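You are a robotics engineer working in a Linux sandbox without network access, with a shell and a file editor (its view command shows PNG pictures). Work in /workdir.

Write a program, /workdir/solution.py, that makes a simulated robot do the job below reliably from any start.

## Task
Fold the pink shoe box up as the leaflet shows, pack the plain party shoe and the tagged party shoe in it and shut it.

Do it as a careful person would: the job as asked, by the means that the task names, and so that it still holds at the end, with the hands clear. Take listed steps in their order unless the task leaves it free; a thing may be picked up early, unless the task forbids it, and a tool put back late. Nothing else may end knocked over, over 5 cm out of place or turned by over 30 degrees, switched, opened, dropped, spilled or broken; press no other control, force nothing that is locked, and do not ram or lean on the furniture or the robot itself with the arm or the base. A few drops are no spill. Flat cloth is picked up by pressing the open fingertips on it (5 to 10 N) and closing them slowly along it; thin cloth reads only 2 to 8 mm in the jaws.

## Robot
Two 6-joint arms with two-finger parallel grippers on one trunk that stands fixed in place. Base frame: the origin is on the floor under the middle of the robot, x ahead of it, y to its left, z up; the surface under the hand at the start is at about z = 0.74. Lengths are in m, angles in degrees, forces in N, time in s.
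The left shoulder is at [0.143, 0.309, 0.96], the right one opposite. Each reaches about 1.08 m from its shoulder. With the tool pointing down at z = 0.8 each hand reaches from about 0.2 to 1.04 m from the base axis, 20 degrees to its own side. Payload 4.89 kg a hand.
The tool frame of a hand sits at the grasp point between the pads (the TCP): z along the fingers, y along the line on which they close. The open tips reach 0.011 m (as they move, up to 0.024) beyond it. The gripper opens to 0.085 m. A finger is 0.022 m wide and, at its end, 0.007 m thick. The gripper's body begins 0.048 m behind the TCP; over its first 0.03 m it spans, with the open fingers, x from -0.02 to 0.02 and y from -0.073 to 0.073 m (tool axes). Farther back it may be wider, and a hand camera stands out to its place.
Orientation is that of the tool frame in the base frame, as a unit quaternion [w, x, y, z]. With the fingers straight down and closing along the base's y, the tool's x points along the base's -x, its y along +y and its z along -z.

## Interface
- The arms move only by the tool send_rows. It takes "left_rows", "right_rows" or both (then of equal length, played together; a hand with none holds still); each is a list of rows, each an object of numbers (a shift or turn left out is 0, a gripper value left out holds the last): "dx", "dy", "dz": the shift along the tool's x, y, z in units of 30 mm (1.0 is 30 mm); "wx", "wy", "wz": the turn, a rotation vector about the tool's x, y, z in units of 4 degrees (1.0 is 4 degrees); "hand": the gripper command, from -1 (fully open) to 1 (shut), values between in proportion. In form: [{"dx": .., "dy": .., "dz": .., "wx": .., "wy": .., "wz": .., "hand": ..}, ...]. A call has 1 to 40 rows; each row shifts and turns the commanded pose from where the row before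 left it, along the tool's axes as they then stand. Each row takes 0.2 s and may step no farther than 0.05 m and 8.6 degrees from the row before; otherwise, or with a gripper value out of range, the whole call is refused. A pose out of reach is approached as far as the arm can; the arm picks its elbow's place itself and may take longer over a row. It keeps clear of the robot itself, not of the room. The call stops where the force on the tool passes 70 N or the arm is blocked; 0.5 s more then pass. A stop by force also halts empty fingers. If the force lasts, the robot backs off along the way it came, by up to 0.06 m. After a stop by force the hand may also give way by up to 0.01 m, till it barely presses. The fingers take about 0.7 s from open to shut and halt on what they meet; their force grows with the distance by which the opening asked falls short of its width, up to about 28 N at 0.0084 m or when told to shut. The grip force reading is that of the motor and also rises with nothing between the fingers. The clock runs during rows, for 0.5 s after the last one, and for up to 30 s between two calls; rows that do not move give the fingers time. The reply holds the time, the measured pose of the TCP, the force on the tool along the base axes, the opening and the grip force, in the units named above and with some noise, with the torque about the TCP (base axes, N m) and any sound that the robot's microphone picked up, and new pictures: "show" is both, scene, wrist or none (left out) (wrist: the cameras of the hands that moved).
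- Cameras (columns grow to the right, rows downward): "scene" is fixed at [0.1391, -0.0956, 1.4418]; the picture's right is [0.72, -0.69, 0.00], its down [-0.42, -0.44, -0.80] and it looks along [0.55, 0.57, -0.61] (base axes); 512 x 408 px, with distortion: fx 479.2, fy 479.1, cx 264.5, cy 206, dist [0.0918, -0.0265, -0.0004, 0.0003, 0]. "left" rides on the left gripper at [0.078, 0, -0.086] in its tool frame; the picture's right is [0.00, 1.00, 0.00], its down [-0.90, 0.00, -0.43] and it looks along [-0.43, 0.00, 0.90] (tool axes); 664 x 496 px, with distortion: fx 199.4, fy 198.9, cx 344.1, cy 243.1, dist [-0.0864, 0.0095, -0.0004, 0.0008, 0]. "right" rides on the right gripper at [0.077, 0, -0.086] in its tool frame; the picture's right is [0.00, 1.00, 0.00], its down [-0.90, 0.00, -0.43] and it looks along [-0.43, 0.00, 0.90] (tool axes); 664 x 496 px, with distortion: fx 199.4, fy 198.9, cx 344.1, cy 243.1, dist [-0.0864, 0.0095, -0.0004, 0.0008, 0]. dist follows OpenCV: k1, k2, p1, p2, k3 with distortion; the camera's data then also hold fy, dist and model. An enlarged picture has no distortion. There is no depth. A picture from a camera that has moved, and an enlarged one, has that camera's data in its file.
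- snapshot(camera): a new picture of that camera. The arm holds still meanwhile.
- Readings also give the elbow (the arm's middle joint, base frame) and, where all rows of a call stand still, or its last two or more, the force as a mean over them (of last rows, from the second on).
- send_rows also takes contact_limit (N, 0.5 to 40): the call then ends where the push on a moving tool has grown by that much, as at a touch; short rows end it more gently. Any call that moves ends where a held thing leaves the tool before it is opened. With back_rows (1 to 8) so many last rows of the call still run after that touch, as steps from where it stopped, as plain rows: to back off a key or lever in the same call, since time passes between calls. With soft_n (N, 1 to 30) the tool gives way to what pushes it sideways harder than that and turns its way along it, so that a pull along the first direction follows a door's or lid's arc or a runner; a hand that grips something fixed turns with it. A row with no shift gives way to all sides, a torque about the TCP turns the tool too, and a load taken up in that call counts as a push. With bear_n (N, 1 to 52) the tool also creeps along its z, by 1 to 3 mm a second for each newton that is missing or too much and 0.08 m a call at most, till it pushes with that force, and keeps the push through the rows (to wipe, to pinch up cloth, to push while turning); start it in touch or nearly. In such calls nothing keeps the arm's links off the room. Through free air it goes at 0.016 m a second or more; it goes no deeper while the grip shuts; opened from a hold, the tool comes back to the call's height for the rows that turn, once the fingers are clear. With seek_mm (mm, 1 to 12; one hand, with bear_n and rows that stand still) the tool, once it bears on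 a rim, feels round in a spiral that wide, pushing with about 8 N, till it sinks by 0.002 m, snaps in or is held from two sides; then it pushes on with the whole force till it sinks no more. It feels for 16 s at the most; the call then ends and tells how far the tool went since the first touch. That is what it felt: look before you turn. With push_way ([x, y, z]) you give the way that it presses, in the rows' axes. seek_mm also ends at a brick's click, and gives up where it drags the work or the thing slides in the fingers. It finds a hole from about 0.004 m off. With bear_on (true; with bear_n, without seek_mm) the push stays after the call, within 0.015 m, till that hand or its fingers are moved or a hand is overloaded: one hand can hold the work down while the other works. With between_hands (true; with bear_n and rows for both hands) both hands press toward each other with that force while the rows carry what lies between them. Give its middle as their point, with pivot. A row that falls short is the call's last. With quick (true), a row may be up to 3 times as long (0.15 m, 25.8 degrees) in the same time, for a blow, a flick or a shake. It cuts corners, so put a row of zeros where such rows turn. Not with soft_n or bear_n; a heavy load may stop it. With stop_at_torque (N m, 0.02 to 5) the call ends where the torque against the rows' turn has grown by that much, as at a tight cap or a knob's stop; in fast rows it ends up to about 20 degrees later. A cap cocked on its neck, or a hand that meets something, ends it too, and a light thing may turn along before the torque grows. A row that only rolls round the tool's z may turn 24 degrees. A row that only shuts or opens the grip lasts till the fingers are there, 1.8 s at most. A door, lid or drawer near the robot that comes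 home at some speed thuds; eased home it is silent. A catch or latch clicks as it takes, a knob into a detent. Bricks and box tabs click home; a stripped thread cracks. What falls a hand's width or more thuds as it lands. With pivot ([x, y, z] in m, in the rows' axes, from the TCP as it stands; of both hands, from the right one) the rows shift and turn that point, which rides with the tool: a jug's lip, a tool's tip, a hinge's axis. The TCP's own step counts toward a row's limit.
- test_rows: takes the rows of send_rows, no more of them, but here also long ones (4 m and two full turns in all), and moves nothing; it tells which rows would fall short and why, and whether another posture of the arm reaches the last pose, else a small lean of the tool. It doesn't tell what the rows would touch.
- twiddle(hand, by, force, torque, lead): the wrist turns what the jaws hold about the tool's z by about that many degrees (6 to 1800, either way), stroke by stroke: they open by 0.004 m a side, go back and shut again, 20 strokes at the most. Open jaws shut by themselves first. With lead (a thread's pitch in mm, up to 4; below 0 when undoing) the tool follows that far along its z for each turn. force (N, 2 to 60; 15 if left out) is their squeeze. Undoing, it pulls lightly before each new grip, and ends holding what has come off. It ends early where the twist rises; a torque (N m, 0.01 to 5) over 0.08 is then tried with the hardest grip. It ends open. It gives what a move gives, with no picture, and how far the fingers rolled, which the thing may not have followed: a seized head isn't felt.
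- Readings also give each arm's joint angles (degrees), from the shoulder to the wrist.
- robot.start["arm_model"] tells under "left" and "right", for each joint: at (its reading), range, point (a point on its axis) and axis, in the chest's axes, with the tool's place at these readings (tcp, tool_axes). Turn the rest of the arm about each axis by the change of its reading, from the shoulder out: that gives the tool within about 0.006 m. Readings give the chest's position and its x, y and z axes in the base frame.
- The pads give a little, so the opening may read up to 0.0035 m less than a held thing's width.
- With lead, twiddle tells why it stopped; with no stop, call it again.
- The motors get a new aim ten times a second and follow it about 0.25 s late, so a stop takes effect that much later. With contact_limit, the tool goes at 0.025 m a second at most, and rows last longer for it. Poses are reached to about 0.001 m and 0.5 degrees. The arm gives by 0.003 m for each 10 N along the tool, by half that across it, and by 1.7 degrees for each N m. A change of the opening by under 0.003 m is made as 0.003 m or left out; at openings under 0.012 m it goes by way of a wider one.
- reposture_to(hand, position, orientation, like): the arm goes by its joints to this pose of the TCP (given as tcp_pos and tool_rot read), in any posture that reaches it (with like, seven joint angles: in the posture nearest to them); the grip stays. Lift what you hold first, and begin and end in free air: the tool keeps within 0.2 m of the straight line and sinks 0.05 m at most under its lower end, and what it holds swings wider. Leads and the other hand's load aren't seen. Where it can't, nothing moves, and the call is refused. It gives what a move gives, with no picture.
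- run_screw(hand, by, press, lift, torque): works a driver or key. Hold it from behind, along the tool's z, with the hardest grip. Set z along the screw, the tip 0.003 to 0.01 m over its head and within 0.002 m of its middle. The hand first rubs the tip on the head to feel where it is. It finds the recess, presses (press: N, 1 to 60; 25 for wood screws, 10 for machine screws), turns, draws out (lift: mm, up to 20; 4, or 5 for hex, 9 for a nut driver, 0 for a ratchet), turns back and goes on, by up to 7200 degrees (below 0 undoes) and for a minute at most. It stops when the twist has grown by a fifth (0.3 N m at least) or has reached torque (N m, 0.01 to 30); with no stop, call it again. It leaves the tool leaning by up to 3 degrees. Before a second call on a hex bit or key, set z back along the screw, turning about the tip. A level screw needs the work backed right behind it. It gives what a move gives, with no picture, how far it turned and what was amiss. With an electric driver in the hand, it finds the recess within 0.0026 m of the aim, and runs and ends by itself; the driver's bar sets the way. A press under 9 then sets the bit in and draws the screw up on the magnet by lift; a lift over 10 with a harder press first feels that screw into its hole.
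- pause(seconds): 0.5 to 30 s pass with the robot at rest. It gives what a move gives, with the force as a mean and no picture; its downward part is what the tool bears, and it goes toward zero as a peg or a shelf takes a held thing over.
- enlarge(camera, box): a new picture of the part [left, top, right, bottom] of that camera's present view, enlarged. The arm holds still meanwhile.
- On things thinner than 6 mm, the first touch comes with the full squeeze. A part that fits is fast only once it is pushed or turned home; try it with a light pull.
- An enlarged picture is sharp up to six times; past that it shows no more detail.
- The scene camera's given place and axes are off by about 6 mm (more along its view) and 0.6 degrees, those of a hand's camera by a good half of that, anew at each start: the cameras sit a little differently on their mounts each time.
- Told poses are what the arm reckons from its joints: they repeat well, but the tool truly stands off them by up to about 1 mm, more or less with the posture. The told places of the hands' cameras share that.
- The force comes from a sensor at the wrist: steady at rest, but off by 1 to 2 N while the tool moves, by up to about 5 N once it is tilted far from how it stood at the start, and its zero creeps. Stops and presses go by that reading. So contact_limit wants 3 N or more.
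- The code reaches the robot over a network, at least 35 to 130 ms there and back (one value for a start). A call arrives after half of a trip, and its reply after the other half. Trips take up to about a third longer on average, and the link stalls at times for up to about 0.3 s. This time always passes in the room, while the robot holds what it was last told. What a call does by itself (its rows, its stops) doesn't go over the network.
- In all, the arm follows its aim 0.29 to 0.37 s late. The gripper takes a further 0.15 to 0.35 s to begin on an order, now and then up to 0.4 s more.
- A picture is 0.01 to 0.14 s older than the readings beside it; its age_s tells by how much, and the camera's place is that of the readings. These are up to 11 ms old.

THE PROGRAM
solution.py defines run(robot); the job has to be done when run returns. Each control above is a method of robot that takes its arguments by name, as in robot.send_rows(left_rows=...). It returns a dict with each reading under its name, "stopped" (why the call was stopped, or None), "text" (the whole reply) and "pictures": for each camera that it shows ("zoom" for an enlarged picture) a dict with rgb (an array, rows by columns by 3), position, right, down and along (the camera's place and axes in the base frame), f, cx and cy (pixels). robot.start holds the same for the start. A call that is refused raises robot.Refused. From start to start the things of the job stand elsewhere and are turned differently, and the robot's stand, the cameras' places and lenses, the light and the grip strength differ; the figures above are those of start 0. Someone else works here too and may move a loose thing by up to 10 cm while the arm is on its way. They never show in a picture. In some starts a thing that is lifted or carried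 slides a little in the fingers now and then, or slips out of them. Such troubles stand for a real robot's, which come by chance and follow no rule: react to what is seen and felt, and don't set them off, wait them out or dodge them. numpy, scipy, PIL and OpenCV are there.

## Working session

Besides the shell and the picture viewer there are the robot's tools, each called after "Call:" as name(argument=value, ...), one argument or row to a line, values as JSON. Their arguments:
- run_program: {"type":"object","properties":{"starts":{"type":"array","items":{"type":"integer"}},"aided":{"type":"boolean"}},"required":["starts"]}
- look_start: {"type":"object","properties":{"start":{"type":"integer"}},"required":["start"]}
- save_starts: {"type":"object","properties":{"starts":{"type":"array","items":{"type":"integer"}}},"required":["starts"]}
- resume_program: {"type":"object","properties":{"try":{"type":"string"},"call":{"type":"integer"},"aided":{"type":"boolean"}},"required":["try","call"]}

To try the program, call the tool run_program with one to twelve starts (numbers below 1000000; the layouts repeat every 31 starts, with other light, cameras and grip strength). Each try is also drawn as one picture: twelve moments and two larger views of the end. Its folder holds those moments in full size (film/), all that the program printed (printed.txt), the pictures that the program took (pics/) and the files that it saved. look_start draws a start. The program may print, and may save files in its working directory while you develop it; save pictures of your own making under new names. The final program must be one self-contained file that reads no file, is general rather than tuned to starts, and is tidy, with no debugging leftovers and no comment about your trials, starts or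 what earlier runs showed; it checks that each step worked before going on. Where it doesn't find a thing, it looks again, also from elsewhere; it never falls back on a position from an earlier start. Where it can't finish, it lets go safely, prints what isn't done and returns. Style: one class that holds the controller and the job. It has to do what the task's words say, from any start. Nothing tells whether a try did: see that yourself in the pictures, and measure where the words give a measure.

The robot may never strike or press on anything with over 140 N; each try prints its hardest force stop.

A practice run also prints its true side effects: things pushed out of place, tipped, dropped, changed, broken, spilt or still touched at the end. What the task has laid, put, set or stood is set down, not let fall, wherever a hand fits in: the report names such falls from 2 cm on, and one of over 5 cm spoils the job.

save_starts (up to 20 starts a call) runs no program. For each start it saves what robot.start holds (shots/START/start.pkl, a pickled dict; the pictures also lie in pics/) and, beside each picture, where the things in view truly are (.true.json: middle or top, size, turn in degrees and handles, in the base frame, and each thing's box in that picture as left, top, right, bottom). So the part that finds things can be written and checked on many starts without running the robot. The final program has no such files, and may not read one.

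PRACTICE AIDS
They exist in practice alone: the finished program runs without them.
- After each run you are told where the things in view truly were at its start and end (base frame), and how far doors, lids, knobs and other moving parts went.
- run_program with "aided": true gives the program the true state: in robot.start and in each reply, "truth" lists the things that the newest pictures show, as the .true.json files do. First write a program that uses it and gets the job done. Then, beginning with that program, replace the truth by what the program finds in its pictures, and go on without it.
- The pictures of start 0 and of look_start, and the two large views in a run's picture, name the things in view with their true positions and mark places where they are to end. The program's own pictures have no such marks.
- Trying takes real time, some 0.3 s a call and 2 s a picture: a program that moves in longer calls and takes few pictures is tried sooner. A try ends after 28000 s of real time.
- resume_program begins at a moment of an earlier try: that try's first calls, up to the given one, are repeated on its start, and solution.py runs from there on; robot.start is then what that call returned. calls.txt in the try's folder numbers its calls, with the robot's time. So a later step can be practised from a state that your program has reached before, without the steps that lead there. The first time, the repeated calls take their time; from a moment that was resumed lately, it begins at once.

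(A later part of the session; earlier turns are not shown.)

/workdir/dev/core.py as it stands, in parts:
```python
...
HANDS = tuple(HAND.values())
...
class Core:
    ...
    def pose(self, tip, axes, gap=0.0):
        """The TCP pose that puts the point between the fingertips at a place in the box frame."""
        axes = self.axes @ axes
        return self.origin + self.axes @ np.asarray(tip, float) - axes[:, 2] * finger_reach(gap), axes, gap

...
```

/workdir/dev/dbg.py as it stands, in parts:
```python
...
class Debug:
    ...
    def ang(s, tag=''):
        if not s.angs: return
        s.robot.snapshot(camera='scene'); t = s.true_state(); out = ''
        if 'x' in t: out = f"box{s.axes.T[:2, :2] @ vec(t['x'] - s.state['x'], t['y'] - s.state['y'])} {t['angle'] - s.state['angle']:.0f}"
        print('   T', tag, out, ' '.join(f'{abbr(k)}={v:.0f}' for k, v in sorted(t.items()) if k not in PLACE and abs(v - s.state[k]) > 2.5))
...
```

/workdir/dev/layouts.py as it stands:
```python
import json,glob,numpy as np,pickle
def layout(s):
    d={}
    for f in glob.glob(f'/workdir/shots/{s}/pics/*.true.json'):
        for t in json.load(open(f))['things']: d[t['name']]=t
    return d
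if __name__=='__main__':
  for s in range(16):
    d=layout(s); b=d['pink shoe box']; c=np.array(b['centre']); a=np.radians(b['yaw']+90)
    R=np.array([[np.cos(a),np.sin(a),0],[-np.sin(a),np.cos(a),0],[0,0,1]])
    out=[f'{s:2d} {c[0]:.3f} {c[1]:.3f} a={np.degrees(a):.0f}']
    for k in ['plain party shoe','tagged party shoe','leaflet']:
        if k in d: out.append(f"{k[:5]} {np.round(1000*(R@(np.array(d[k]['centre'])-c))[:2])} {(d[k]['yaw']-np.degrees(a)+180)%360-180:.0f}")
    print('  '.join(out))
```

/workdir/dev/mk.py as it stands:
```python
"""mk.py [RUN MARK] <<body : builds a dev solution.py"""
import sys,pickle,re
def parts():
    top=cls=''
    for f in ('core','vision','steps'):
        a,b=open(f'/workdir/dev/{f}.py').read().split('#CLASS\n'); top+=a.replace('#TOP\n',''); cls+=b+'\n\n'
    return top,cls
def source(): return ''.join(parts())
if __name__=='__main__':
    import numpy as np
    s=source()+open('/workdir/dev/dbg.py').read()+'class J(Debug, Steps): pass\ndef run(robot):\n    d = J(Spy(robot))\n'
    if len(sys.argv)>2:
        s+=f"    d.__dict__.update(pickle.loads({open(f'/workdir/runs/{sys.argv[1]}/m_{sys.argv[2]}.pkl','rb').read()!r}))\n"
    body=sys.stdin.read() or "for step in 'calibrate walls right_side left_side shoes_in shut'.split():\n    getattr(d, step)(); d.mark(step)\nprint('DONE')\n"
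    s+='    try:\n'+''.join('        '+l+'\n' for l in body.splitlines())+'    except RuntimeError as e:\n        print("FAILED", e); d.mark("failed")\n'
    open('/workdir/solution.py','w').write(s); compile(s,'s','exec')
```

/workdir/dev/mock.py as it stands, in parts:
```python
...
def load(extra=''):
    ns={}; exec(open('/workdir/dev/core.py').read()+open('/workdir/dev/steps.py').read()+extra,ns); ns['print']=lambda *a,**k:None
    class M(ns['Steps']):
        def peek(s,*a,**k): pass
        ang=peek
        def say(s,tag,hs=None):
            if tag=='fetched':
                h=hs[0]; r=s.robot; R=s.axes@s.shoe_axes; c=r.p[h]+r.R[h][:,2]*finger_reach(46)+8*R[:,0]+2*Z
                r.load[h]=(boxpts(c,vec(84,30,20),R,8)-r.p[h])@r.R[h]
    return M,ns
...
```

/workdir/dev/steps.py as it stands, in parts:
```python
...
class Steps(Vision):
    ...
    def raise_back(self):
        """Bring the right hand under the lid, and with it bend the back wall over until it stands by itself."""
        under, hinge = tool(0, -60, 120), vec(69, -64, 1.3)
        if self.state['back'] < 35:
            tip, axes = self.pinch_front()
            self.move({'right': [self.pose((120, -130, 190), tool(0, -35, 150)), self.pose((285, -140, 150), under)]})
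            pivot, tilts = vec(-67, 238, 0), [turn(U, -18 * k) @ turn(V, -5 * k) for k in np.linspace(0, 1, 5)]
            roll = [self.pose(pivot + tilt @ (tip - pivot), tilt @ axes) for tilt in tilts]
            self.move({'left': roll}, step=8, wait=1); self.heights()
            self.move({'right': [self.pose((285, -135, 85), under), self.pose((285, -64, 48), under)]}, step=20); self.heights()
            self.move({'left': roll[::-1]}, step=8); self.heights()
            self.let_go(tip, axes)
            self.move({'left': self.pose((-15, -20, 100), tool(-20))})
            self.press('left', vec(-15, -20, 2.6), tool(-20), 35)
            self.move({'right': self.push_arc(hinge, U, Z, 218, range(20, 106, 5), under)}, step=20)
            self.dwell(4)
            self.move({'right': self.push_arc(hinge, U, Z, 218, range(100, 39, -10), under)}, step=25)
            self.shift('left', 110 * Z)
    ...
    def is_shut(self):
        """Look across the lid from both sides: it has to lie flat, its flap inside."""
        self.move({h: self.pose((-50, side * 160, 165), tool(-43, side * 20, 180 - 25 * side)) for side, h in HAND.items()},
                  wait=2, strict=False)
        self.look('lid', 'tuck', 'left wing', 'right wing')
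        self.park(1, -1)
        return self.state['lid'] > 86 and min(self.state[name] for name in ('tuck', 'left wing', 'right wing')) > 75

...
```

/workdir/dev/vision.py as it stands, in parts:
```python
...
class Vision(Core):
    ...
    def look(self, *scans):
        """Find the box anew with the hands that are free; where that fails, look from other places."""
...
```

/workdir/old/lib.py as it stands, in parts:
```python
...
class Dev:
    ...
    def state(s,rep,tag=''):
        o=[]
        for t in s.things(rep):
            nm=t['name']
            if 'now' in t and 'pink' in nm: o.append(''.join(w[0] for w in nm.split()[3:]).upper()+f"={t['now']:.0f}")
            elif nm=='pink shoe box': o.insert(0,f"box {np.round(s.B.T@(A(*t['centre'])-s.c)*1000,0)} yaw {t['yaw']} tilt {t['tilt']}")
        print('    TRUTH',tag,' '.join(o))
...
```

```bash
cd /workdir; cat dev/vision.py; cat dev/dbg.py
```

```text
#TOP
def mirrored(half):
    return half + [(u, -v) for u, v in half[::-1]]


def dotted(outline, spacing):
    """Points along a polygon, its corners among them, and the way out of it at each."""
    corners = np.array([(u, v, 0.0) for u, v in outline])
    points, outs, winding = [], [], np.cross(corners, np.roll(corners, -1, 0)).sum(0)
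    for a, b in zip(corners, np.roll(corners, -1, 0)):
        count = max(1, round(np.linalg.norm(b - a) / spacing))
        points += [*np.linspace(a, b, count, endpoint=False)]
        outs += [unit(np.cross(b - a, winding))] * count
    return np.array(points), np.array(outs)


def blank():
    """For each panel of the flat blank: its parent, a point of its crease, the way out from there, its outline."""
    panels = {
        'base': (None, (0, 0), U, mirrored([(-69, 108.3), (69, 108.3)])),
        'front': ('base', (-69, 0), -U, mirrored([(-123, 5), (-132, 11), (-132, 105), (-69, 105)])),
        'back': ('base', (69, 0), U, mirrored([(69, 105), (132, 105)])),
        'lid': ('back', (132, 0), U, mirrored([(132, 97), (266.7, 97)])),
        'tuck': ('lid', (266.7, 0), U, mirrored([(266.7, 92), (304, 92), (317.5, 85.5), (323, 72)]))}
    ear = [(71, 105), (71, 165), (75, 169), (113.5, 169), (126.5, 145), (130, 105)]
    wing = [(134.5, 97), (139, 111), (149.5, 124.5), (166, 137.5), (190, 150), (240, 150), (259.5, 97)]
    inner = [(66.3, 178.2), (63.2, 238), (50, 238), (48, 240.8), (24, 240.8), (22, 238)]
    for side, h in HAND.items():
        for name, parent, crease, outline in (
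                ('front ear', 'front', 105, [(-u, v) for u, v in ear]),
                ('back ear', 'back', 105, ear),
                ('wing', 'lid', 97, wing),
                ('outer', 'base', 108.3, [(-70.5, 108.3), (-70.5, 171.5), (70.5, 171.5), (70.5, 108.3)]),
                ('top', h + ' outer', 171.5, [(-67, 171.5), (-67, 178.2), (67, 178.2), (67, 171.5)]),
                ('inner', h + ' top', 178.2, inner + [(-u, v) for u, v in inner[::-1]])):
            panels[f'{h} {name}'] = parent, (0, side * crease), side * V, [(u, side * v) for u, v in outline]
    return panels


def shoe():
    """Points of a shoe that stands on the origin with its toe along x: on its stuffing, on its upper and round it."""
    edge, outs = dotted(mirrored([(-82, 11), (-67, 21), (-13, 21), (10, 26), (42, 29), (70, 21), (85, 9)]), 9)
    height = np.interp(edge[:, :1], (-83, -50, 20, 83), (36, 31, 28, 10)) * Z
    toe = [(x, y, 45 - 0.42 * x) for x in (48, 57, 66, 75) for y in (-12, -4, 4, 12)]
    return {'stuffing': np.array([(x, y, 33) for x in (-70, -61, -52, -43, -34, -27, 15, 22) for y in (-10, -3, 3, 10)]),
            'upper': np.vstack([toe, [(31, y, 30) for y in (-12, -7, 7, 12)], (edge - 3 * outs + 0.7 * height)[::2]]),
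            'ring': np.vstack([edge + 4 * outs, edge + 3 * outs + height])}


def sample(image, at):
    at = np.float32(at)
    return cv2.remap(image, at[..., 0], at[..., 1], cv2.INTER_LINEAR)


def climb(score, state, steps, rounds=3):
    """The nearest best of a score, sought along each key with ever shorter steps."""
    best = score(state)
    for scale in 0.5 ** np.arange(rounds):
        for _ in range(15):
            before = best
            for key, step in steps.items():
                for way in (step, -step):
                    trial = {**state, key: state[key] + way * scale}
                    value = score(trial)
                    if value > best:
                        best, state = value, trial
                        break
            if best == before:
                break
    return state


PANELS, SHOE = blank(), shoe()
EDGES = {name: dotted(panel[3], 5) for name, panel in PANELS.items()}
STARTS = np.cumsum([len(points) for points, _ in EDGES.values()])[:-1]
EARS = np.concatenate([['ear' in name] * len(points) for name, (points, _) in EDGES.items()])


#CLASS
class Vision(Core):
    # Seeing

    def view(self, h, picture):
        """A hand camera's picture with the maps that tell card, table, shoe and gripper apart."""
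        view = {key: np.array(value) for key, value in picture.items() if key != 'model'}
        sharp = np.float32(picture['rgb'])
        soft = cv2.GaussianBlur(sharp, (0, 0), 1) + 6
        red, green, blue = np.log(soft).transpose(2, 0, 1)
        light, tint, warmth = soft.mean(2), red + blue - 2 * green, red - blue
        warmth -= np.median(warmth[-50:, 300:390])
        pink, glare = (tint > 0.19) & (light > 55), soft.max(2) > 257
        table = (tint < 0.12) & (warmth > 0.22) & (light > 35)
        clear, spread = np.pad(np.ones_like(light)[3:-3, 3:-3], 3), 1.6 * self.width(h)
        slot = 10 + 130 * (spread > 50)
        finger = vec((20 + spread, 10), (60 + spread, 55), (260 + spread, 170), (250 + spread, 270), (0, 270), (0, slot),
                     (0.3 * spread, slot), (0.4 * spread, 10))
        for side in HAND:
            cv2.fillPoly(clear, [np.int32(finger * (side, 1) + (view['cx'], view['cy']))], 0)
        ground = cv2.GaussianBlur(np.float32(np.dstack([pink | table | glare, (pink | table) & ~glare])), (0, 0), 1)
        evidence = np.select([pink, table, glare | (light < 55)], [1, -1, 0], -0.3)
        cut = cv2.morphologyEx(red - green, cv2.MORPH_BLACKHAT, np.ones((7, 7))) - 2.5 / light
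        cut = np.clip(cut, 0, 0.08) * (light > 0.8 * cv2.blur(light, (9, 9))) * clear
        return dict(view, hand=h, tint=tint, light=light, magenta=sharp @ np.float32([1, -2, 1]), clear=clear, cut=cut,
                    fair=clear * ~glare, evidence=np.float32(evidence * clear), maps=np.dstack([np.log(light), ground]))

    def snap(self, h):
        return self.view(h, self.robot.snapshot(camera=h)['pictures'][h])

    def see(self, state, view, points):
        """Where points of the base frame lie in a picture, whose camera sits on its mount as the state has it."""
        mount = vec(*(state.get((view['hand'], i), 0) for i in range(6)))
        axes = np.column_stack([view['right'], view['down'], view['along']])
        local = ((points - 1000 * view['position']) @ axes - mount[:3]) @ cv2.Rodrigues(np.radians(mount[3:]))[0]
        x, y = np.moveaxis(np.clip(local[..., :2] / np.maximum(local[..., 2:], 1), -4, 4), -1, 0)
        k1, k2, p1, p2, k3 = view['dist']
        r2 = x * x + y * y
        g = 1 + r2 * (k1 + r2 * (k2 + r2 * k3))
        x, y = x * g + 2 * p1 * x * y + p2 * (r2 + 2 * x * x), y * g + p1 * (r2 + 2 * y * y) + 2 * p2 * x * y
        return np.stack([view['f'] * x + view['cx'], view['fy'] * y + view['cy']], -1)

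    def shape(self, state):
        """The points along the edges of all panels, with the panel's normal and the way out at each."""
        frames = {None: (turn(Z, state['angle']), vec(state['x'], state['y'], TABLE + 1.3))}
        parts = []
        for name, (parent, crease, out, _) in PANELS.items():
            axes, origin = frames[parent]
            folded = axes @ turn(vec(out[1], -out[0], 0), state[name])
            frames[name] = axes, origin = folded, origin + (axes - folded)[:, :2] @ crease
            points, outs = EDGES[name]
            parts.append([points @ axes.T + origin, np.tile(axes[:, 2], (len(points), 1)), outs @ axes.T])
        return np.concatenate(parts, 1)

    def faces(self, state, view, points, normals):
        """The pixels of the points, taken on that face of the card which looks toward the camera."""
        side = np.sign(((1000 * view['position'] - points) * normals).sum(1, keepdims=True))
        return self.see(state, view, points + 1.3 * side * normals)

    def silhouette(self, view, pixels):
        mask = np.zeros(view['light'].shape, np.uint8)
        for outline in np.split(np.int32(np.round(8 * pixels)), STARTS):
            cv2.fillPoly(mask, [outline], 1, shift=3)
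        return mask

    def overlap(self, state, views):
        """How well the box covers what is pink in the pictures, and its ears' edges the grey strips of cut card."""
        points, normals, _ = self.shape(state)
        total = 0
        for view in views:
            pixels = self.faces(state, view, points, normals)
            mask = self.silhouette(view, pixels)
            total += cv2.mean(view['evidence'], mask)[0] * cv2.countNonZero(mask) + 300 * sample(view['cut'], pixels[None, EARS]).sum()
        return total

    def match(self, state, view, reach):
        """The outline points where the card is seen to end, the pixels and normals there, and how many should be seen."""
        points, normals, outs = self.shape(state)
        pixels, ahead, beyond = (self.faces(state, view, points + step, normals) for step in (0, np.cross(normals, outs), outs))
        across = (ahead - pixels)[:, ::-1] * (1, -1)
        across *= np.sign(((beyond - pixels) * across).sum(1, keepdims=True)) / (np.linalg.norm(across, axis=1, keepdims=True) + 1e-9)
        near = pixels[:, None] + vec(-2.5, 2.5, 4)[:, None] * across[:, None]
        due = (sample(self.silhouette(view, pixels), near) == (1, 0, 0)).all(1) & (sample(view['fair'], near)[:, 0] > 0.9)
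        due &= sample(view['maps'], near)[:, 0, 2] > 0.5
        offsets = np.arange(-reach - 3, reach + 3.1, 0.5)
        magenta, tint, light = (sample(view[key], pixels[:, None] + offsets[:, None] * across[:, None])
                                for key in ('magenta', 'tint', 'light'))
        fall = (magenta[:, 4:-8] + magenta[:, 5:-7] - magenta[:, 7:-5] - magenta[:, 8:-4]) / (light[:, :-12] + 1)
        fall *= (tint[:, :-12] > 0.14) & (tint[:, 12:] < 0.55 * tint[:, :-12]) & (light[:, :-12] > 45) & (light[:, 12:] > 0)
        offsets = offsets[6:-6]
        peak = offsets[np.argmax(fall * (1 - 0.4 * np.abs(offsets) / reach), 1)]
        weights = np.maximum(fall - 0.5 * fall.max(1, keepdims=True), 0) * (np.abs(offsets - peak[:, None]) < 2)
        found = np.flatnonzero(due & (fall.max(1) > 0.15) & (weights.sum(1) > 0) & (np.abs(peak) < reach))
        offset = weights[found] @ offsets / weights[found].sum(1)
        return found, pixels[found] + offset[:, None] * across[found], across[found], due.sum()

    def refine(self, state, views, spread):
        """Fit the outline to the edges seen; spread tells how far each free key may be off.

        Returns the state, and for each picture how many outline points lie on an edge and how many should.
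        """
        spread = {**spread, **{(view['hand'], 'blur'): 0.5 for view in views}}
        sigma, first = vec(*spread.values()), vec(*(state.get(key, 0) for key in spread))
        x = first.copy()
        for reach in (9, 6, 4, 3, 3):
            matches = [self.match(state, view, reach) for view in views]

            def misfit(x):
                trial = {**state, **dict(zip(spread, x))}
                points, normals, _ = self.shape(trial)
                return [((self.faces(trial, view, points[found], normals[found]) - pixels) * across).sum(1)
                        + trial[view['hand'], 'blur'] for view, (found, pixels, across, _) in zip(views, matches)]
            errors = np.concatenate(misfit(x))
            slopes = np.column_stack([(np.concatenate(misfit(x + step)) - errors) * 20 for step in 0.05 * np.eye(len(x))])
            change = np.zeros(len(x))
            for _ in range(5):
                weighted = slopes.T / (2 + 2 * ((errors + slopes @ change) / (0.25 * reach)) ** 2)
                change = -np.linalg.solve(weighted @ slopes + np.diag(sigma ** -2), weighted @ errors + (x - first) / sigma ** 2)
            x += change
            state = {**state, **dict(zip(spread, x))}
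        return state, np.array([((np.abs(errors) < 1.2).sum(), due) for errors, (*_, due) in zip(misfit(x), matches)])

    def locate(self, views, scans=(), wide=False):
        """The box's state that fits the pictures, with the named panels tried at all angles, or None."""
        def score(state):
            return self.overlap(state, views) - 0.5 * sum(abs(state[name] - self.state[name]) for name in PANELS)
        steps = dict(x=16, y=16, angle=6)
        offsets = [(u, v, a) for u in (-70, 0, 70) for v in (-70, 0, 70) for a in (-25, 0, 25)] if wide else [(0, 0, 0)]
        state = max((climb(score, {**self.state, **{key: self.state[key] + d for key, d in zip(PLACE, offset)}}, steps, 2)
                     for offset in offsets), key=score)
        for _ in range(2):
            for name in scans:
                angles = range(-60, 133, 4) if 'ear' in name else range(0, 121 if name in ('front', 'back') else 91, 3)
                state = max([state] + [{**state, name: angle} for angle in angles], key=score)
            state = climb(score, state, {**steps, **dict.fromkeys(sorted(self.loose), 8)})
        state, counts = self.refine(state, views, {**dict.fromkeys(PLACE, 10), **dict.fromkeys(sorted(self.loose), 5)})
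        seen, due = counts.sum(0)
        self.note(views, scans, state, counts)
        return state if seen > max(50, 0.45 * due) else None

    def look(self, *scans):
        """Find the box anew with the hands that are free; where that fails, look from other places."""
        free = [h for h in HANDS if h not in self.busy]
        for nudge in (vec(-40, 0, 40), vec(80, 0, 0), vec(-40, 0, -40), None):
            views = [self.snap(h) for h in free]
            state = self.locate(views, scans) or self.locate(views, scans, wide=True)
            if state:
                self.state = state
                return views
            if nudge is None:
                raise RuntimeError('the box cannot be made out')
            for h in free:
                self.shift(h, nudge, wait=2)

    def shoe_score(self, views, places, stride=1):
        """How well an upright shoe fits the pictures at each place (x, y, z of its sole, heading)."""
        c, s = cos(places[:, 3:]), sin(places[:, 3:])
        total = count = 0
        for view in views:
            means, weight = [], 1
            for points in SHOE.values():
                x, y, z = points[::stride].T
                at = self.see(self.state, view, np.stack([c * x - s * y, s * x + c * y, z + 0 * c], -1) + places[:, None, :3])
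                seen = sample(view['clear'], at)[..., None] + 1e-4
                means.append((sample(view['maps'], at) * seen).sum(1).T / seen.sum((1, 2)))
                weight = np.minimum(weight, np.clip(2.5 * seen.mean((1, 2)) - 1, 0, 1))
            stuffing, upper, ring = means
            fit = np.clip(stuffing[0] - upper[0], -1, 1.1) + 1.4 * ring[1] - 1.2 * upper[1] - stuffing[2]
            total, count = total + weight * fit, count + weight
        return total / np.maximum(count, 0.7)

    def find_shoe(self, views, spots, least, headings=range(0, 360, 20)):
        """The place of the best fit of a shoe, searched from the spots that its sole may stand on, or None."""
        places = np.array([[*spot, heading] for spot in spots for heading in headings], float)
        scores = np.concatenate([self.shoe_score(views, part, 3) for part in np.array_split(places, len(places) // 5000 + 1)])
        steps = np.array([[x, y, 0, a] for x in (-1, 0, 1) for y in (-1, 0, 1) for a in (-0.8, 0, 0.8)])
        places = places[np.argsort(scores)[-12:]]
        for size in (8, 8, 4, 4, 4, 2, 2, 1, 1):
            trials = places[:, None] + size * steps
            scores = self.shoe_score(views, trials.reshape(-1, 4)).reshape(len(places), -1)
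            places = trials[range(len(places)), scores.argmax(1)]
        best = scores.max(1).argmax()
        self.note_shoe(views, scores.max(), places[best])
        return places[best] if scores.max() > least else None

    def survey(self, views):
        """Find the edges of the table, as distances from the blank along the table's own axes."""
        way = np.arange(-700, 700, 5.0)
        grid = np.dstack([*np.meshgrid(way, way), np.zeros((len(way),) * 2)])
        votes = sum(sample(view['fair'] * (view['maps'][..., 2] - 0.5), self.see(self.state, view, grid + self.origin))
                    for view in views)

        def score(edges):
            u, v, _ = np.moveaxis(grid @ turn(Z, edges['angle']), -1, 0)
            depth = np.minimum(np.minimum(u - edges['front'], edges['back'] - u), np.minimum(v - edges['right'], edges['left'] - v))
            return (np.clip(depth / 5 + 0.5, 0, 1) * votes).sum()
        edges = dict(angle=self.state['angle'], front=-120, back=300, left=300, right=-300)
        for _ in range(2):
            edges = climb(score, edges, {**dict.fromkeys(edges, 32), 'angle': 6}, 4)
        self.table = dict(edges, origin=self.origin, axes=turn(Z, edges['angle']))

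    def table_spots(self, side):
        """Spots all over the table on a side of the box."""
        table = self.table
        spots = np.array([(u, v, 0) for u in np.arange(table['front'], 380, 16) for v in np.arange(table['right'], table['left'], 16)])
        spots = spots @ table['axes'].T + table['origin']
        return spots[side * (spots - self.origin) @ self.axes[:, 1] > 0]

    def find_blank(self, views):
        """The blank's rough place, tried from all over the reach of the arms."""
        def score(state):
            return self.overlap(state, views)
        trials = sorted(({**self.state, 'x': x, 'y': y, 'angle': a} for x in range(400, 900, 80)
                         for y in range(-480, 561, 80) for a in range(-90, 91, 30)), key=score)
        return max((climb(score, trial, dict(x=32, y=32, angle=12), 4) for trial in trials[-6:]), key=score)

    def calibrate(self):
        """Find the blank, and from it how the hand cameras truly sit on their mounts; then the table and the shoes."""
        mounts = {(h, i): sigma for h in HANDS for i, sigma in enumerate((2, 2, 5, 0.3, 0.3, 0.3))}
        views = [self.view(h, self.now['pictures'][h]) for h in HANDS]
        for _ in range(3):
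            self.state = self.find_blank(views)
            self.park(1, -1)
            views = [self.snap(h) for h in HANDS]
            self.state = self.find_blank(views)
            for side, h in HAND.items():
                for azimuth in (100, 180, 260):
                    axes = tool(camera=azimuth - self.state['angle'])
                    self.move({h: self.pose(vec(50, 60 * side, 180) - 60 * axes[:, 0], axes)}, wait=2)
                    views.append(self.snap(h))
                self.park(side)
            state, counts = self.refine(self.state, views, {**dict.fromkeys(PLACE, 20), **mounts})
            self.note(views, (), state, counts)
            if (counts[:, 0] > 0.6 * counts[:, 1]).all():
                self.state = state
                self.survey(views)
                for side in HAND:
                    self.shoes[side] = self.find_shoe(views, self.table_spots(side), 0.9)
                return
            views = [self.snap(h) for h in HANDS]
        raise RuntimeError('the flat blank cannot be made out')
#END
import pickle
np.set_printoptions(precision=1, suppress=True, linewidth=220)
SHORT = {'front wall': 'front', 'back wall': 'back', 'lid': 'lid', 'tuck flap': 'tuck'}
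for _h in HANDS:
    SHORT.update({f'{_h} {a}': f'{_h} {b}' for a, b in (('front ear',) * 2, ('back ear',) * 2, ('lid wing', 'wing'), ('outer wall', 'outer'), ('wall top', 'top'), ('inner wall', 'inner'))})
def abbr(n): return ''.join(w[0] for w in n.split()).upper()
import builtins
LOG = open('log.txt', 'w')
def print(*a):
    builtins.print(*a, file=LOG, flush=True)
    t = ' '.join(map(str, a))
    if any(k in t for k in ('FAILED', 'HALTED', 'STOP', 'RETRY', 'DONE')): builtins.print(t[:200])
class Spy:
    def __init__(s, robot): s.r = robot; s.start = robot.start; s.n = 0; s.Refused = robot.Refused; s.truth = {}; s.take(robot.start)
    def take(s, rep):
        t = rep.get('truth') or []
        for x in (t['things'] if isinstance(t, dict) else t): s.truth[x['name']] = dict(x, n=s.n)
    def __getattr__(s, k):
        f = getattr(s.r, k)
        def g(**kw):
            out = f(**kw); s.n += 1; s.take(out); return out
        return g
class Debug:
    verbose = False; angs = False
    def fresh(s): return {k: t for k, t in s.robot.truth.items() if t['n'] >= s.robot.n - 1}
    def true_state(s):
        out = {}
        for k, t in s.fresh().items():
            if k == 'pink shoe box': out.update(x=1000 * t['centre'][0], y=1000 * t['centre'][1], angle=t['yaw'] + 90)
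            elif k[14:] in SHORT and 'now' in t: out[SHORT[k[14:]]] = t['now']
        return out
    def view(s, h, picture):
        v = super().view(h, picture); v['raw'] = picture; v['width'] = s.width(h); return v
    def keep(s, views, **kw):
        raw = [(v['hand'], v.get('width', 85), dict(v['raw'], rgb=cv2.imencode('.png', v['raw']['rgb'])[1])) for v in views]
        pickle.dump(dict(views=raw, prior=s.state, loose=s.loose, busy=s.busy, table=s.table, shoes=s.shoes, truth=s.true_state(), things=s.fresh(), **kw), open(f"{'s' if 'place' in kw else 'b'}_{s.robot.n:03d}.pkl", 'wb'))
    def note(s, views, scans, state, counts):
        t = s.true_state(); out = f'[{s.robot.n}] look {counts[:, 0].sum()}/{counts[:, 1].sum()} min{(counts[:, 0] / (counts[:, 1] + 1)).min():.2f}'
        out += f" d{s.axes.T[:2, :2] @ vec(state['x'] - s.state['x'], state['y'] - s.state['y'])}"
        if 'x' in t: out += f" ERR{s.axes.T[:2, :2] @ vec(state['x'] - t['x'], state['y'] - t['y'])} {state['angle'] - t['angle']:.1f}"
        out += ''.join(f" {abbr(k)}={state[k]:.0f}" + (f'({t[k]:.0f})' if k in t else '') for k in sorted(s.loose | set(scans)) if k in scans or abs(state[k] - t.get(k, state[k])) > 8)
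        print(' '.join(out.split())); s.keep(views, scans=scans, state=state)
    def note_shoe(s, views, score, place):
        out = f'[{s.robot.n}] shoe {score:.2f} {s.local(place)[0]} {s.local(place)[1]:.0f}'
        for k, t in s.fresh().items():
            e = turn(Z, t['yaw']).T @ (place[:3] + 20 * Z - 1000 * vec(*t['centre'])) if 'party shoe' in k else None
            if e is not None and np.abs(e).max() < 100: out += f" ERR{k[:5]}{e} {wrap(place[3] - t['yaw']):.0f} t{t['tilt']}"
        print(' '.join(out.split())); s.keep(views, place=place)
    def move(s, paths, *a, tag='', **kw):
        n = s.clicks
        try: super().move(paths, *a, **kw)
        except Halted:
            s.say('HALTED'); raise
        if s.clicks > n: tag += ' CLICK'
        if tag or ((s.now['stopped'] or 'short by' in s.now['text']) and 'contact_limit' not in kw) or s.verbose: s.say(tag, paths)
    def say(s, tag, hs=HANDS):
        out = f"[{s.robot.n}] {tag}"
        for h in hs:
            if s.tip(h)[2] > 260: continue
            e = s.axes.T @ (s.measured(h)[0] - s.aim[h][0])
            out += f" |{h[0]} {s.tip(h).round()} F{s.force(h).round()} w{s.width(h):.1f}" + (f" err{e.round()}" if np.abs(e).max() > 2.5 else '')
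        if s.now['stopped']: out += ' STOP ' + str(s.now['stopped'])[8:230]
        for l in s.now['text'].split('\n'):
            if 'sound' in l or 'heard' in l or 'short' in l or 'reach' in l: out += ' ## ' + l[:150]
        print(' '.join(out.replace('. ', ' ').replace('.]', ']').split()))
    def ang(s, tag=''):
        if not s.angs: return
        s.robot.snapshot(camera='scene'); t = s.true_state(); out = ''
        if 'x' in t: out = f"box{s.axes.T[:2, :2] @ vec(t['x'] - s.state['x'], t['y'] - s.state['y'])} {t['angle'] - s.state['angle']:.0f}"
        print('   T', tag, out, ' '.join(f'{abbr(k)}={v:.0f}' for k, v in sorted(t.items()) if k not in PLACE and abs(v - s.state[k]) > 2.5))
    def achieve(s, step, done, failure):
        def check():
            ok = done()
            if not ok: print(f'[{s.robot.n}] RETRY', failure)
            return ok
        super().achieve(step, check, failure)
    def heights(s):
        if not s.angs: return
        s.robot.snapshot(camera='scene'); t = s.fresh()
        print('   H', *[f"{abbr(k[14:]) or 'base'}{((1000 * vec(*x['centre']) - s.origin) @ s.axes).round()}{x.get('now', '')}" for k, x in t.items() if k[14:] in ('', 'tuck flap', 'lid', 'right lid wing', 'front wall', 'back wall', 'left inner wall') and 'pink' in k], f'w{s.width("left"):.1f}')
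    def mark(s, tag):
        print(f'=== {tag} [{s.robot.n}] t={s.now["clock"]:.0f}')
        pickle.dump(dict(state=s.state, loose=s.loose, busy=s.busy, table=s.table, shoes=s.shoes), open(f'm_{tag}.pkl', 'wb'))
```

```bash
cd /workdir; ls runs | tail -12; cat runs/060*/log.txt; head -c 2500 runs/057_start2/log.txt; tail -30 solution.py | cut -c1-200; ls runs/057_start2 | head -80 | tr '\n' ' '
```

```text
052_start10
053_start10
054_start10
055_start10
056_start10
057_start1
057_start2
057_start3
057_start4
058_start3
059_start3
060_start2
[3] look 525/629 min0.72 d[0.4 0.2] ERR[0.4 1.1] 0.1
   H base[-0.  9. 68.] LIW[  2. 211.  12.]1.6 FW[-72.  21. 104.]79.3 BW[100.   6.  60.]-0.0 RLW[ 200. -112.   88.]0.2 TF[293.  -1.  43.]0.0 w2.6
   H base[ 0. 17. 64.] LIW[-13. 220.  14.]1.6 FW[-70.  23. 102.]79.4 BW[101.  21.  52.]-0.1 RLW[209. -90.  73.]0.2 TF[293.  28.  29.]0.0 L[198.  26.  41.]-0.2 w4.0
   H base[-1. -0. 17.] LIW[ -2. 208.  21.]1.3 FW[-69.  -1.  34.]101.3 BW[98. -1. 39.]2.2 RLW[ 194. -121.   67.]7.4 TF[284.  -1.  90.]-0.7 L[193.   0.  65.]1.6 w3.3
FAILED enough
=== failed [12] t=134
[17] look 2285/2325 min0.97 d[0.4 0.2] ERR[0.6 1.6] -0.8
[17] shoe 1.44 [246.2 236.6 0. ] -31 ERRplain[1.1 2.9 0. ] -6 t0
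[17] shoe 1.55 [ 141.1 -272.1 0. ] -10 ERRtagge[-1.1 -0.6 0. ] 3 t0
=== calibrate [17] t=32
[20] look 369/383 min0.95 d[-0.1 -1. ] ERR[0.4 0.6] -0.7
lifted 17.7 [-16.4   1.9  11.9] centre -1.0 low -0.6
[34] front bent |l [-24 31 24] F[-8 2 6] w0.0 err[-1 1 3] |r [ 53 -39 3] F[ 3 -2 39] w0.0 err[3 1 0]
[39] look 805/820 min0.98 d[ 1.9 -0.6] ERR[-0.3 1.3] 0.1 F=91(91)
arrange (630, 10, -45) [629.6 -85.8 -39.9] -33.3 -> [626.6 -10.8 -45.9] -0.4
[42] look 600/624 min0.93 d[0.4 0. ] ERR[0.1 1.3] 0.1
[50] look 747/758 min0.98 d[-0.9 -0.4] ERR[0. 0.9] 0.1
arrange (630, 10, -45) [625.7 -10.4 -45.9] -0.4 -> [628.7  -7.4 -46.7] -0.3
[53] look 541/627 min0.78 d[0.8 0.2] ERR[0.9 1.1] 0.1
[77] back bent |l [ -9 205 6] F[-7 -6 35] w0.0 |r [ 18 -30 17] F[0 1 0] w0.0
[82] look 797/821 min0.96 d[-0.9 11.5] ERR[-0.7 1.1] -0.7 B=2(-0)
[82] RETRY the back wall does not stand
[85] look 590/629 min0.88 d[0.5 0.3] ERR[-0.2 1.4] -0.7
[109] back bent |l [-10 205 7] F[-6 -6 34] w0.0 |r [ 18 -29 19] F[1 2 1] w0.0
[114] look 768/813 min0.94 d[-2.7 11.9] ERR[-0. 0.] -0.5 B=1(0)
[114] RETRY the back wall does not stand
[117] look 562/629 min0.85 d[0.4 0.1] ERR[0.3 0.2] -0.5
[141] back bent |l [-10 205 7] F[-5 -6 34] w0.0 |r [ 20 -31 24] F[ 3 1 15] w0.0 err[ 1 -1 6]
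[146] look 689/759 min0.90 d[-1.2 3.2] ERR[-0.3 0.2] -0.4 B=98
=== walls [146] t=378
arrange (640, 0, -46) [639.9  12.3 -35.4] -27.3 -> [639.9 -11.7 -45.9] -0.1
[149] look 427/526 min0.74 d[0.7 0.3] ERR[0.4 0.5] -0.3
[157] look 703/756 min0.92 d[-1.6 -0.5] ERR[0.1 0.4] -0.1
arrange (640, 0, -46) [638.4 -10.8 -46.1] -0.1 -> [638.4  -7.8 -46.1] -0.1
[160] look 439/485 min0.87 d[0.3 0.9] ERR[0.4 1.3] -0.1
[164] look 228/274 min0.83 d[0.7 0. ] ERR[0.1 1.1] -0.1
[167] ear |l [-4 41 5] F[-10 -3 39] w0.0 |r [ 41 -67 24] F[-1 0 -1] w0.0
[170] look 286/312 min0.91 d[1. 0.2] ERR[0.3 0.5] -0.3 RBE=94(92)
[173] ear |l [-4 41 5] F[-8 -2 39] w0.0 |r [-40 -66 24] F[1 1 0] w0.0
[176] look 335/375 min0.89 d[0.5 0.1] ERR[ 0.1 -0.1] -0.5 RFE=101(93)
lifted 13.9 [-1.4 -7.7 11.4] centre 0.4 low -0.3
[194] pressed 2 |r [ 36 -104 12] F[ 0 -9 43] w9.2 ## heard: click, click
[199] look 691/753 min0.91 d[-7.6 0.8] ERR[-0.4 0.9] -0.0 RBE=98(90) RFE=114(90) RO=90(90)
=== right_side [199] t=520
arrange (590, -20, -22) [635.4  -6.1 -47. ] -315.5 -> [590.4 -39.1 -22.3] -0.3
[202] look 380/439 min0.80 d[ 0.5 -0.2] ERR[0.1 0.7] 0.0
[210]        print(' '.join(out.replace('. ', ' ').replace('.]', ']').split()))
    def ang(s, tag=''):
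        if not s.angs: return
        s.robot.snapshot(camera='scene'); t = s.true_state(); out = ''
        if 'x' in t: out = f"box{s.axes.T[:2, :2] @ vec(t['x'] - s.state['x'], t['y'] - s.state['y'])} {t['angle'] - s.state['angle']:.0f}"
        print('   T', tag, out, ' '.join(f'{abbr(k)}={v:.0f}' for k, v in sorted(t.items()) if k not in PLACE and abs(v - s.state[k]) > 2.5))
    def achieve(s, step, done, failure):
        def check():
            ok = done()
            if not ok: print(f'[{s.robot.n}] RETRY', failure)
            return ok
        super().achieve(step, check, failure)
    def heights(s):
        if not s.angs: return
        s.robot.snapshot(camera='scene'); t = s.fresh()
        print('   H', *[f"{abbr(k[14:]) or 'base'}{((1000 * vec(*x['centre']) - s.origin) @ s.axes).round()}{x.get('now', '')}" for k, x in t.items() if k[14:] in ('', 'tuck flap', 'lid', 'right lid w
    def mark(s, tag):
        print(f'=== {tag} [{s.robot.n}] t={s.now["clock"]:.0f}')
        pickle.dump(dict(state=s.state, loose=s.loose, busy=s.busy, table=s.table, shoes=s.shoes), open(f'm_{tag}.pkl', 'wb'))
class J(Debug, Steps): pass
def run(robot):
    d = J(Spy(robot))
    d.__dict__.update(pickle.loads(b'\x80\x04\x95\xcf\x05\x00\x00\x00\x00\x00\x00}\x94(\x8c\x05state\x94}\x94(\x8c\x01x\x94\x8c\x16numpy._core.multiarray\x94\x8c\x06scalar\x94\x93\x94\x8c\x05numpy\x94
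    try:
        d.angs = True
        def stop(*a, **k): raise RuntimeError('enough')
        d.let_go = stop
        d.raise_back()
    except RuntimeError as e:
        print("FAILED", e); d.mark("failed")
b_017.pkl b_020.pkl b_039.pkl b_042.pkl b_050.pkl b_053.pkl b_082.pkl b_085.pkl b_114.pkl b_117.pkl b_146.pkl b_149.pkl b_157.pkl b_160.pkl b_164.pkl b_170.pkl b_176.pkl b_199.pkl b_202.pkl b_210.pkl b_213.pkl b_217.pkl b_223.pkl b_229.pkl b_254.pkl b_257.pkl b_265.pkl b_280.pkl b_283.pkl b_290.pkl b_305.pkl b_308.pkl b_316.pkl b_319.pkl b_329.pkl b_332.pkl b_340.pkl b_358.pkl calls.txt film film.png log.txt m_calibrate.pkl m_left_side.pkl m_right_side.pkl m_shoes_in.pkl m_shut.pkl m_walls.pkl m_x.pkl pics printed.txt s_017.pkl s_267.pkl s_269.pkl s_280.pkl s_290.pkl s_292.pkl s_294.pkl s_305.pkl solution.py 
```

```bash
cd /workdir/dev; cat ev.py st.py show.py data.py; python3 ev.py 057_start1/b_295.pkl 057_start4/b_282.pkl
```

```text
"ev.py RUN... : re-run locate on saved looks"
from data import *
import time
for run in sys.argv[1:]:
  for f in sorted(glob.glob(f'/workdir/runs/{run}/b_*.pkl')) if not run.endswith('pkl') else ['/workdir/runs/'+run]:
    v,views,o=load(f)
    if len(views)>2: continue
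    views=[w for w in views if w['hand'] not in v.busy]; t0=time.time(); v.locate(views,o['scans']); st,c,t=v.got,v.counts,o['truth']
    out=f"{f[14:]} {c[:,0].sum()}/{c[:,1].sum()} {time.time()-t0:.1f}s"
    if 'x' in t: out+=f" ERR{v.axes.T[:2,:2]@vec(st['x']-t['x'],st['y']-t['y'])} {st['angle']-t['angle']:.1f}"
    print(out,*[f"{abbr(k)}={st[k]:.0f}({t[k]:.0f})" for k in sorted(v.loose|set(o['scans'])) if k in t and (k in o['scans'] or abs(st[k]-t[k])>4)])
"st.py RUN FILE : make a mark 'x' from a saved look"
import pickle,sys
o=pickle.load(open(f'/workdir/runs/{sys.argv[1]}/{sys.argv[2]}.pkl','rb'))
pickle.dump(dict(state=o.get('state',o['prior']),loose=o['loose'],busy=o['busy'],table=o['table'],shoes=o['shoes']),open(f'/workdir/runs/{sys.argv[1]}/m_x.pkl','wb'))
"show.py PKL... : raw and overlay"
from data import *
ims=[]; mode=[a for a in sys.argv[1:] if a in('raw','truth','got','prior')] or ['raw','got']
for f in [a for a in sys.argv[1:] if a.endswith('pkl')]:
    v,views,o=load(f)
    for m in mode:
        st={'raw':o.get('state',v.state),'got':o.get('state',v.state),'prior':v.state,'truth':{**o.get('state',v.state),**o['truth']}}[m]
        ims+=[draw(v,st,w,3,dots=m!='raw') for w in views[:2]]
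grid(ims,2,700)
import sys,pickle,glob; sys.path.insert(0,'/workdir/dev')
import numpy as np, cv2
from mk import source
from layouts import layout
NS={}; exec(source(),NS); globals().update({k:v for k,v in NS.items() if not k.startswith('__')})
np.set_printoptions(precision=1, suppress=True, linewidth=220)
def start(s): return pickle.load(open(f'/workdir/shots/{s}/start.pkl','rb'))
def grid(ims,cols,W=498):
    ims=[cv2.resize(i,(W,int(W*i.shape[0]/i.shape[1])),interpolation=cv2.INTER_AREA) for i in ims]; H=max(i.shape[0] for i in ims)
    ims=[np.pad(i,((0,H-i.shape[0]),(0,0),(0,0))) for i in ims]; ims+=[ims[0]*0]*(-len(ims)%cols)
    cv2.imwrite('/workdir/pics/w.png',np.vstack([np.hstack(ims[i:i+cols]) for i in range(0,len(ims),cols)]))
class Off(Steps):
    def __init__(s): pass
    def note(s,views,scans,state,counts): s.got=state; s.counts=counts
    def note_shoe(s,views,score,place): s.got=place; s.score=score
def load(path):
    if not path.startswith('/'): path='/workdir/runs/'+path
    o=pickle.load(open(path,'rb')); v=Off(); v.state=o['prior']; v.loose=o['loose']; v.busy=o['busy']; v.table=o['table']; v.shoes=o['shoes']; views=[]
    for h,w,p in o['views']:
        v.now={h+'_gripper_width':w/1000}; views.append(v.view(h,dict(p,rgb=cv2.imdecode(p['rgb'],1))))
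    return v,views,o
def draw(v,state,view,k=2,crop=True,dots=True,reach=3):
    im=cv2.resize(np.ascontiguousarray(view['rgb'][:,:,::-1]),None,fx=k,fy=k,interpolation=cv2.INTER_CUBIC)
    P,N,_=v.shape(state); px=v.faces(state,view,P,N)
    if dots:
        for p in px: cv2.circle(im,tuple(np.int32(((p+.5)*k-.5)*4)),3,(255,255,0),-1,shift=2)
        for p in v.match(state,view,reach)[1]: cv2.circle(im,tuple(np.int32(((p+.5)*k-.5)*4)),5,(0,255,0),-1,shift=2)
    if crop:
        lo=np.clip(px.min(0)-15,0,None); hi=np.minimum(px.max(0)+15,(664,400)); lo,hi=np.int32(lo*k),np.int32(hi*k); im=im[lo[1]:hi[1],lo[0]:hi[0]]
    return im
def abbr(n): return ''.join(w[0] for w in n.split()).upper()
057_start1/b_295.pkl 676/792 0.8s ERR[0.1 0.7] -0.3 LW=88(88) RW=110(88)
057_start4/b_282.pkl 618/714 0.7s ERR[-0.5  1.4] -0.5 LW=96(88) RW=64(88)
```

```bash
cd /workdir; python3 - <<'EOF'
import re
p='dev/steps.py'; s=open(p).read()
s=s.replace("[self.pose((285, -135, 85), under), self.pose((285, -64, 48), under)]","[self.pose((285, -135, 55), under), self.pose((285, -62, 25), under)]")
s=s.replace("return self.state['lid'] > 86 and min(self.state[name] for name in ('tuck', 'left wing', 'right wing')) > 75","return self.state['lid'] > 86 and self.state['tuck'] > 75 and all(self.state[h + ' wing'] > 45 for h in HANDS)")
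open(p,'w').write(s)
EOF
python3 dev/mk.py 057_start2 x <<'EOF'
d.angs = True
d.raise_back()
d.look('back'); d.ang()
EOF
```

```text
(no output)
```

Call:
resume_program(
  try="057_start2",
  call=50,
  aided=true,
)

```text
start 2: the program ran to its end; ended at 131 s after 9 calls; force stops 0; side effects: shoebox front is still touched; picture: runs/061_start2/film.png
truly, at the start (base frame, m): pink shoe box middle [0.627, -0.085, 0.741], turned -129.0 degrees; plain party shoe middle [0.966, -0.06, 0.76], turned -65.0 degrees; pink shoe box inside top [0.63, -0.087, 0.743], turned -129.0 degrees; tagged party shoe middle [0.564, -0.384, 0.76], turned -53.0 degrees; pink shoe box right lid wing middle [0.706, -0.306, 0.741], turned to 0.0 degrees (shut 90.0, open 0.0); pink shoe box right back ear middle [0.618, -0.253, 0.741], turned to 0.0 degrees (shut 90.0, open 0.0); pink shoe box left front ear middle [0.637, 0.083, 0.741], turned to -0.0 degrees (shut 90.0, open 0.0); pink shoe box right inner wall middle [0.494, -0.246, 0.741], turned to 0.0 degrees (shut 90.0, open 0.0); pink shoe box right wall top middle [0.516, -0.22, 0.741], turned to 0.0 degrees (shut 90.0, open 0.0); pink shoe box left wall top middle [0.739, 0.05, 0.741], turned to 0.0 degrees (shut 90.0, open 0.0); pink shoe box left outer wall middle [0.716, 0.023, 0.741], turned to 0.0 degrees (shut 90.0, open 0.0); pink shoe box left inner wall middle [0.76, 0.077, 0.741], turned to 0.0 degrees (shut 90.0, open 0.0); pink shoe box right outer wall middle [0.538, -0.193, 0.741], turned to 0.0 degrees (shut 90.0, open 0.0); pink shoe box front wall middle [0.55, -0.021, 0.741], turned to 0.0 degrees (shut 90.0, open 0.0); leaflet middle [0.93, -0.395, 0.873], turned -137.0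 degrees; pink shoe box lid middle [0.781, -0.212, 0.741], turned to -0.0 degrees (shut 90.0, open 0.0)
truly, at the end (base frame, m): pink shoe box middle [0.632, -0.004, 0.809], turned -136.0 degrees; plain party shoe middle [0.966, -0.06, 0.76], turned -65.0 degrees; pink shoe box inside top [0.635, -0.006, 0.81], turned -136.0 degrees; tagged party shoe middle [0.564, -0.384, 0.76], turned -53.0 degrees; pink shoe box front wall middle [0.59, 0.056, 0.844], turned to 79.5 degrees (shut 90.0, open 0.0); pink shoe box right lid wing middle [0.686, -0.231, 0.828], turned to 0.2 degrees (shut 90.0, open 0.0); pink shoe box left front ear middle [0.67, 0.153, 0.801], turned to -27.5 degrees (shut 90.0, open 0.0); pink shoe box left outer wall middle [0.728, 0.09, 0.767], turned to 4.0 degrees (shut 90.0, open 0.0); pink shoe box tuck flap middle [0.831, -0.22, 0.783], turned to 0.0 degrees (shut 90.0, open 0.0); pink shoe box left wall top middle [0.752, 0.113, 0.759], turned to 1.8 degrees (shut 90.0, open 0.0); pink shoe box lid middle [0.766, -0.15, 0.791], turned to 0.1 degrees (shut 90.0, open 0.0); pink shoe box right front ear middle [0.49, -0.023, 0.883], turned to -27.5 degrees (shut 90.0, open 0.0); pink shoe box back wall middle [0.7, -0.077, 0.8], turned to 0.0 degrees (shut 90.0, open 0.0); pink shoe box right back ear middle [0.606, -0.167, 0.842], turned to 0.2 degrees (shut 90.0, open 0.0); pink shoe box left inner wall middle [0.777, 0.136, 0.753], turned to 1.5 degrees (shut 90.0, open 0.0); pink shoe box right outer wall middle [0.537, -0.096, 0.852], turned to 0.1 degrees (shut 90.0, open 0.0)
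truly, parts that move: pink shoe box right lid wing turns from 90 (shut) to 0 (open) degrees: 0 at the start, 0 to 0.2 on the way, 0.2 at the end; pink shoe box right back ear turns from 90 (shut) to 0 (open) degrees: 0 at the start, 0 to 0.2 on the way, 0.2 at the end; pink shoe box left front ear turns from 90 (shut) to 0 (open) degrees: -0 at the start, -27.5 to -0 on the way, -27.5 at the end; pink shoe box right inner wall turns from 90 (shut) to 0 (open) degrees: 0 at the start, 0 to 0 on the way, -0 at the end; pink shoe box right wall top turns from 90 (shut) to 0 (open) degrees: 0 at the start, 0 to 0 on the way, -0 at the end; pink shoe box left wall top turns from 90 (shut) to 0 (open) degrees: 0 at the start, 0 to 1.8 on the way, 1.8 at the end; pink shoe box left outer wall turns from 90 (shut) to 0 (open) degrees: 0 at the start, 0 to 4 on the way, 4 at the end; pink shoe box left inner wall turns from 90 (shut) to 0 (open) degrees: 0 at the start, 0 to 1.5 on the way, 1.5 at the end
[9] HALTED |l [-72 55 94] F[-0 -0 -0] w2.6 |r [ 287 -118 60] F[ 2 3 -1] w0.0 STOP in row 8 (right hand): the arm was blocked (forearm on something outside); the commanded pose is now the measured one
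FAILED stopped in row 8 (right hand): the arm was blocked (forearm on something outside); the commanded pose is now the measured one
```

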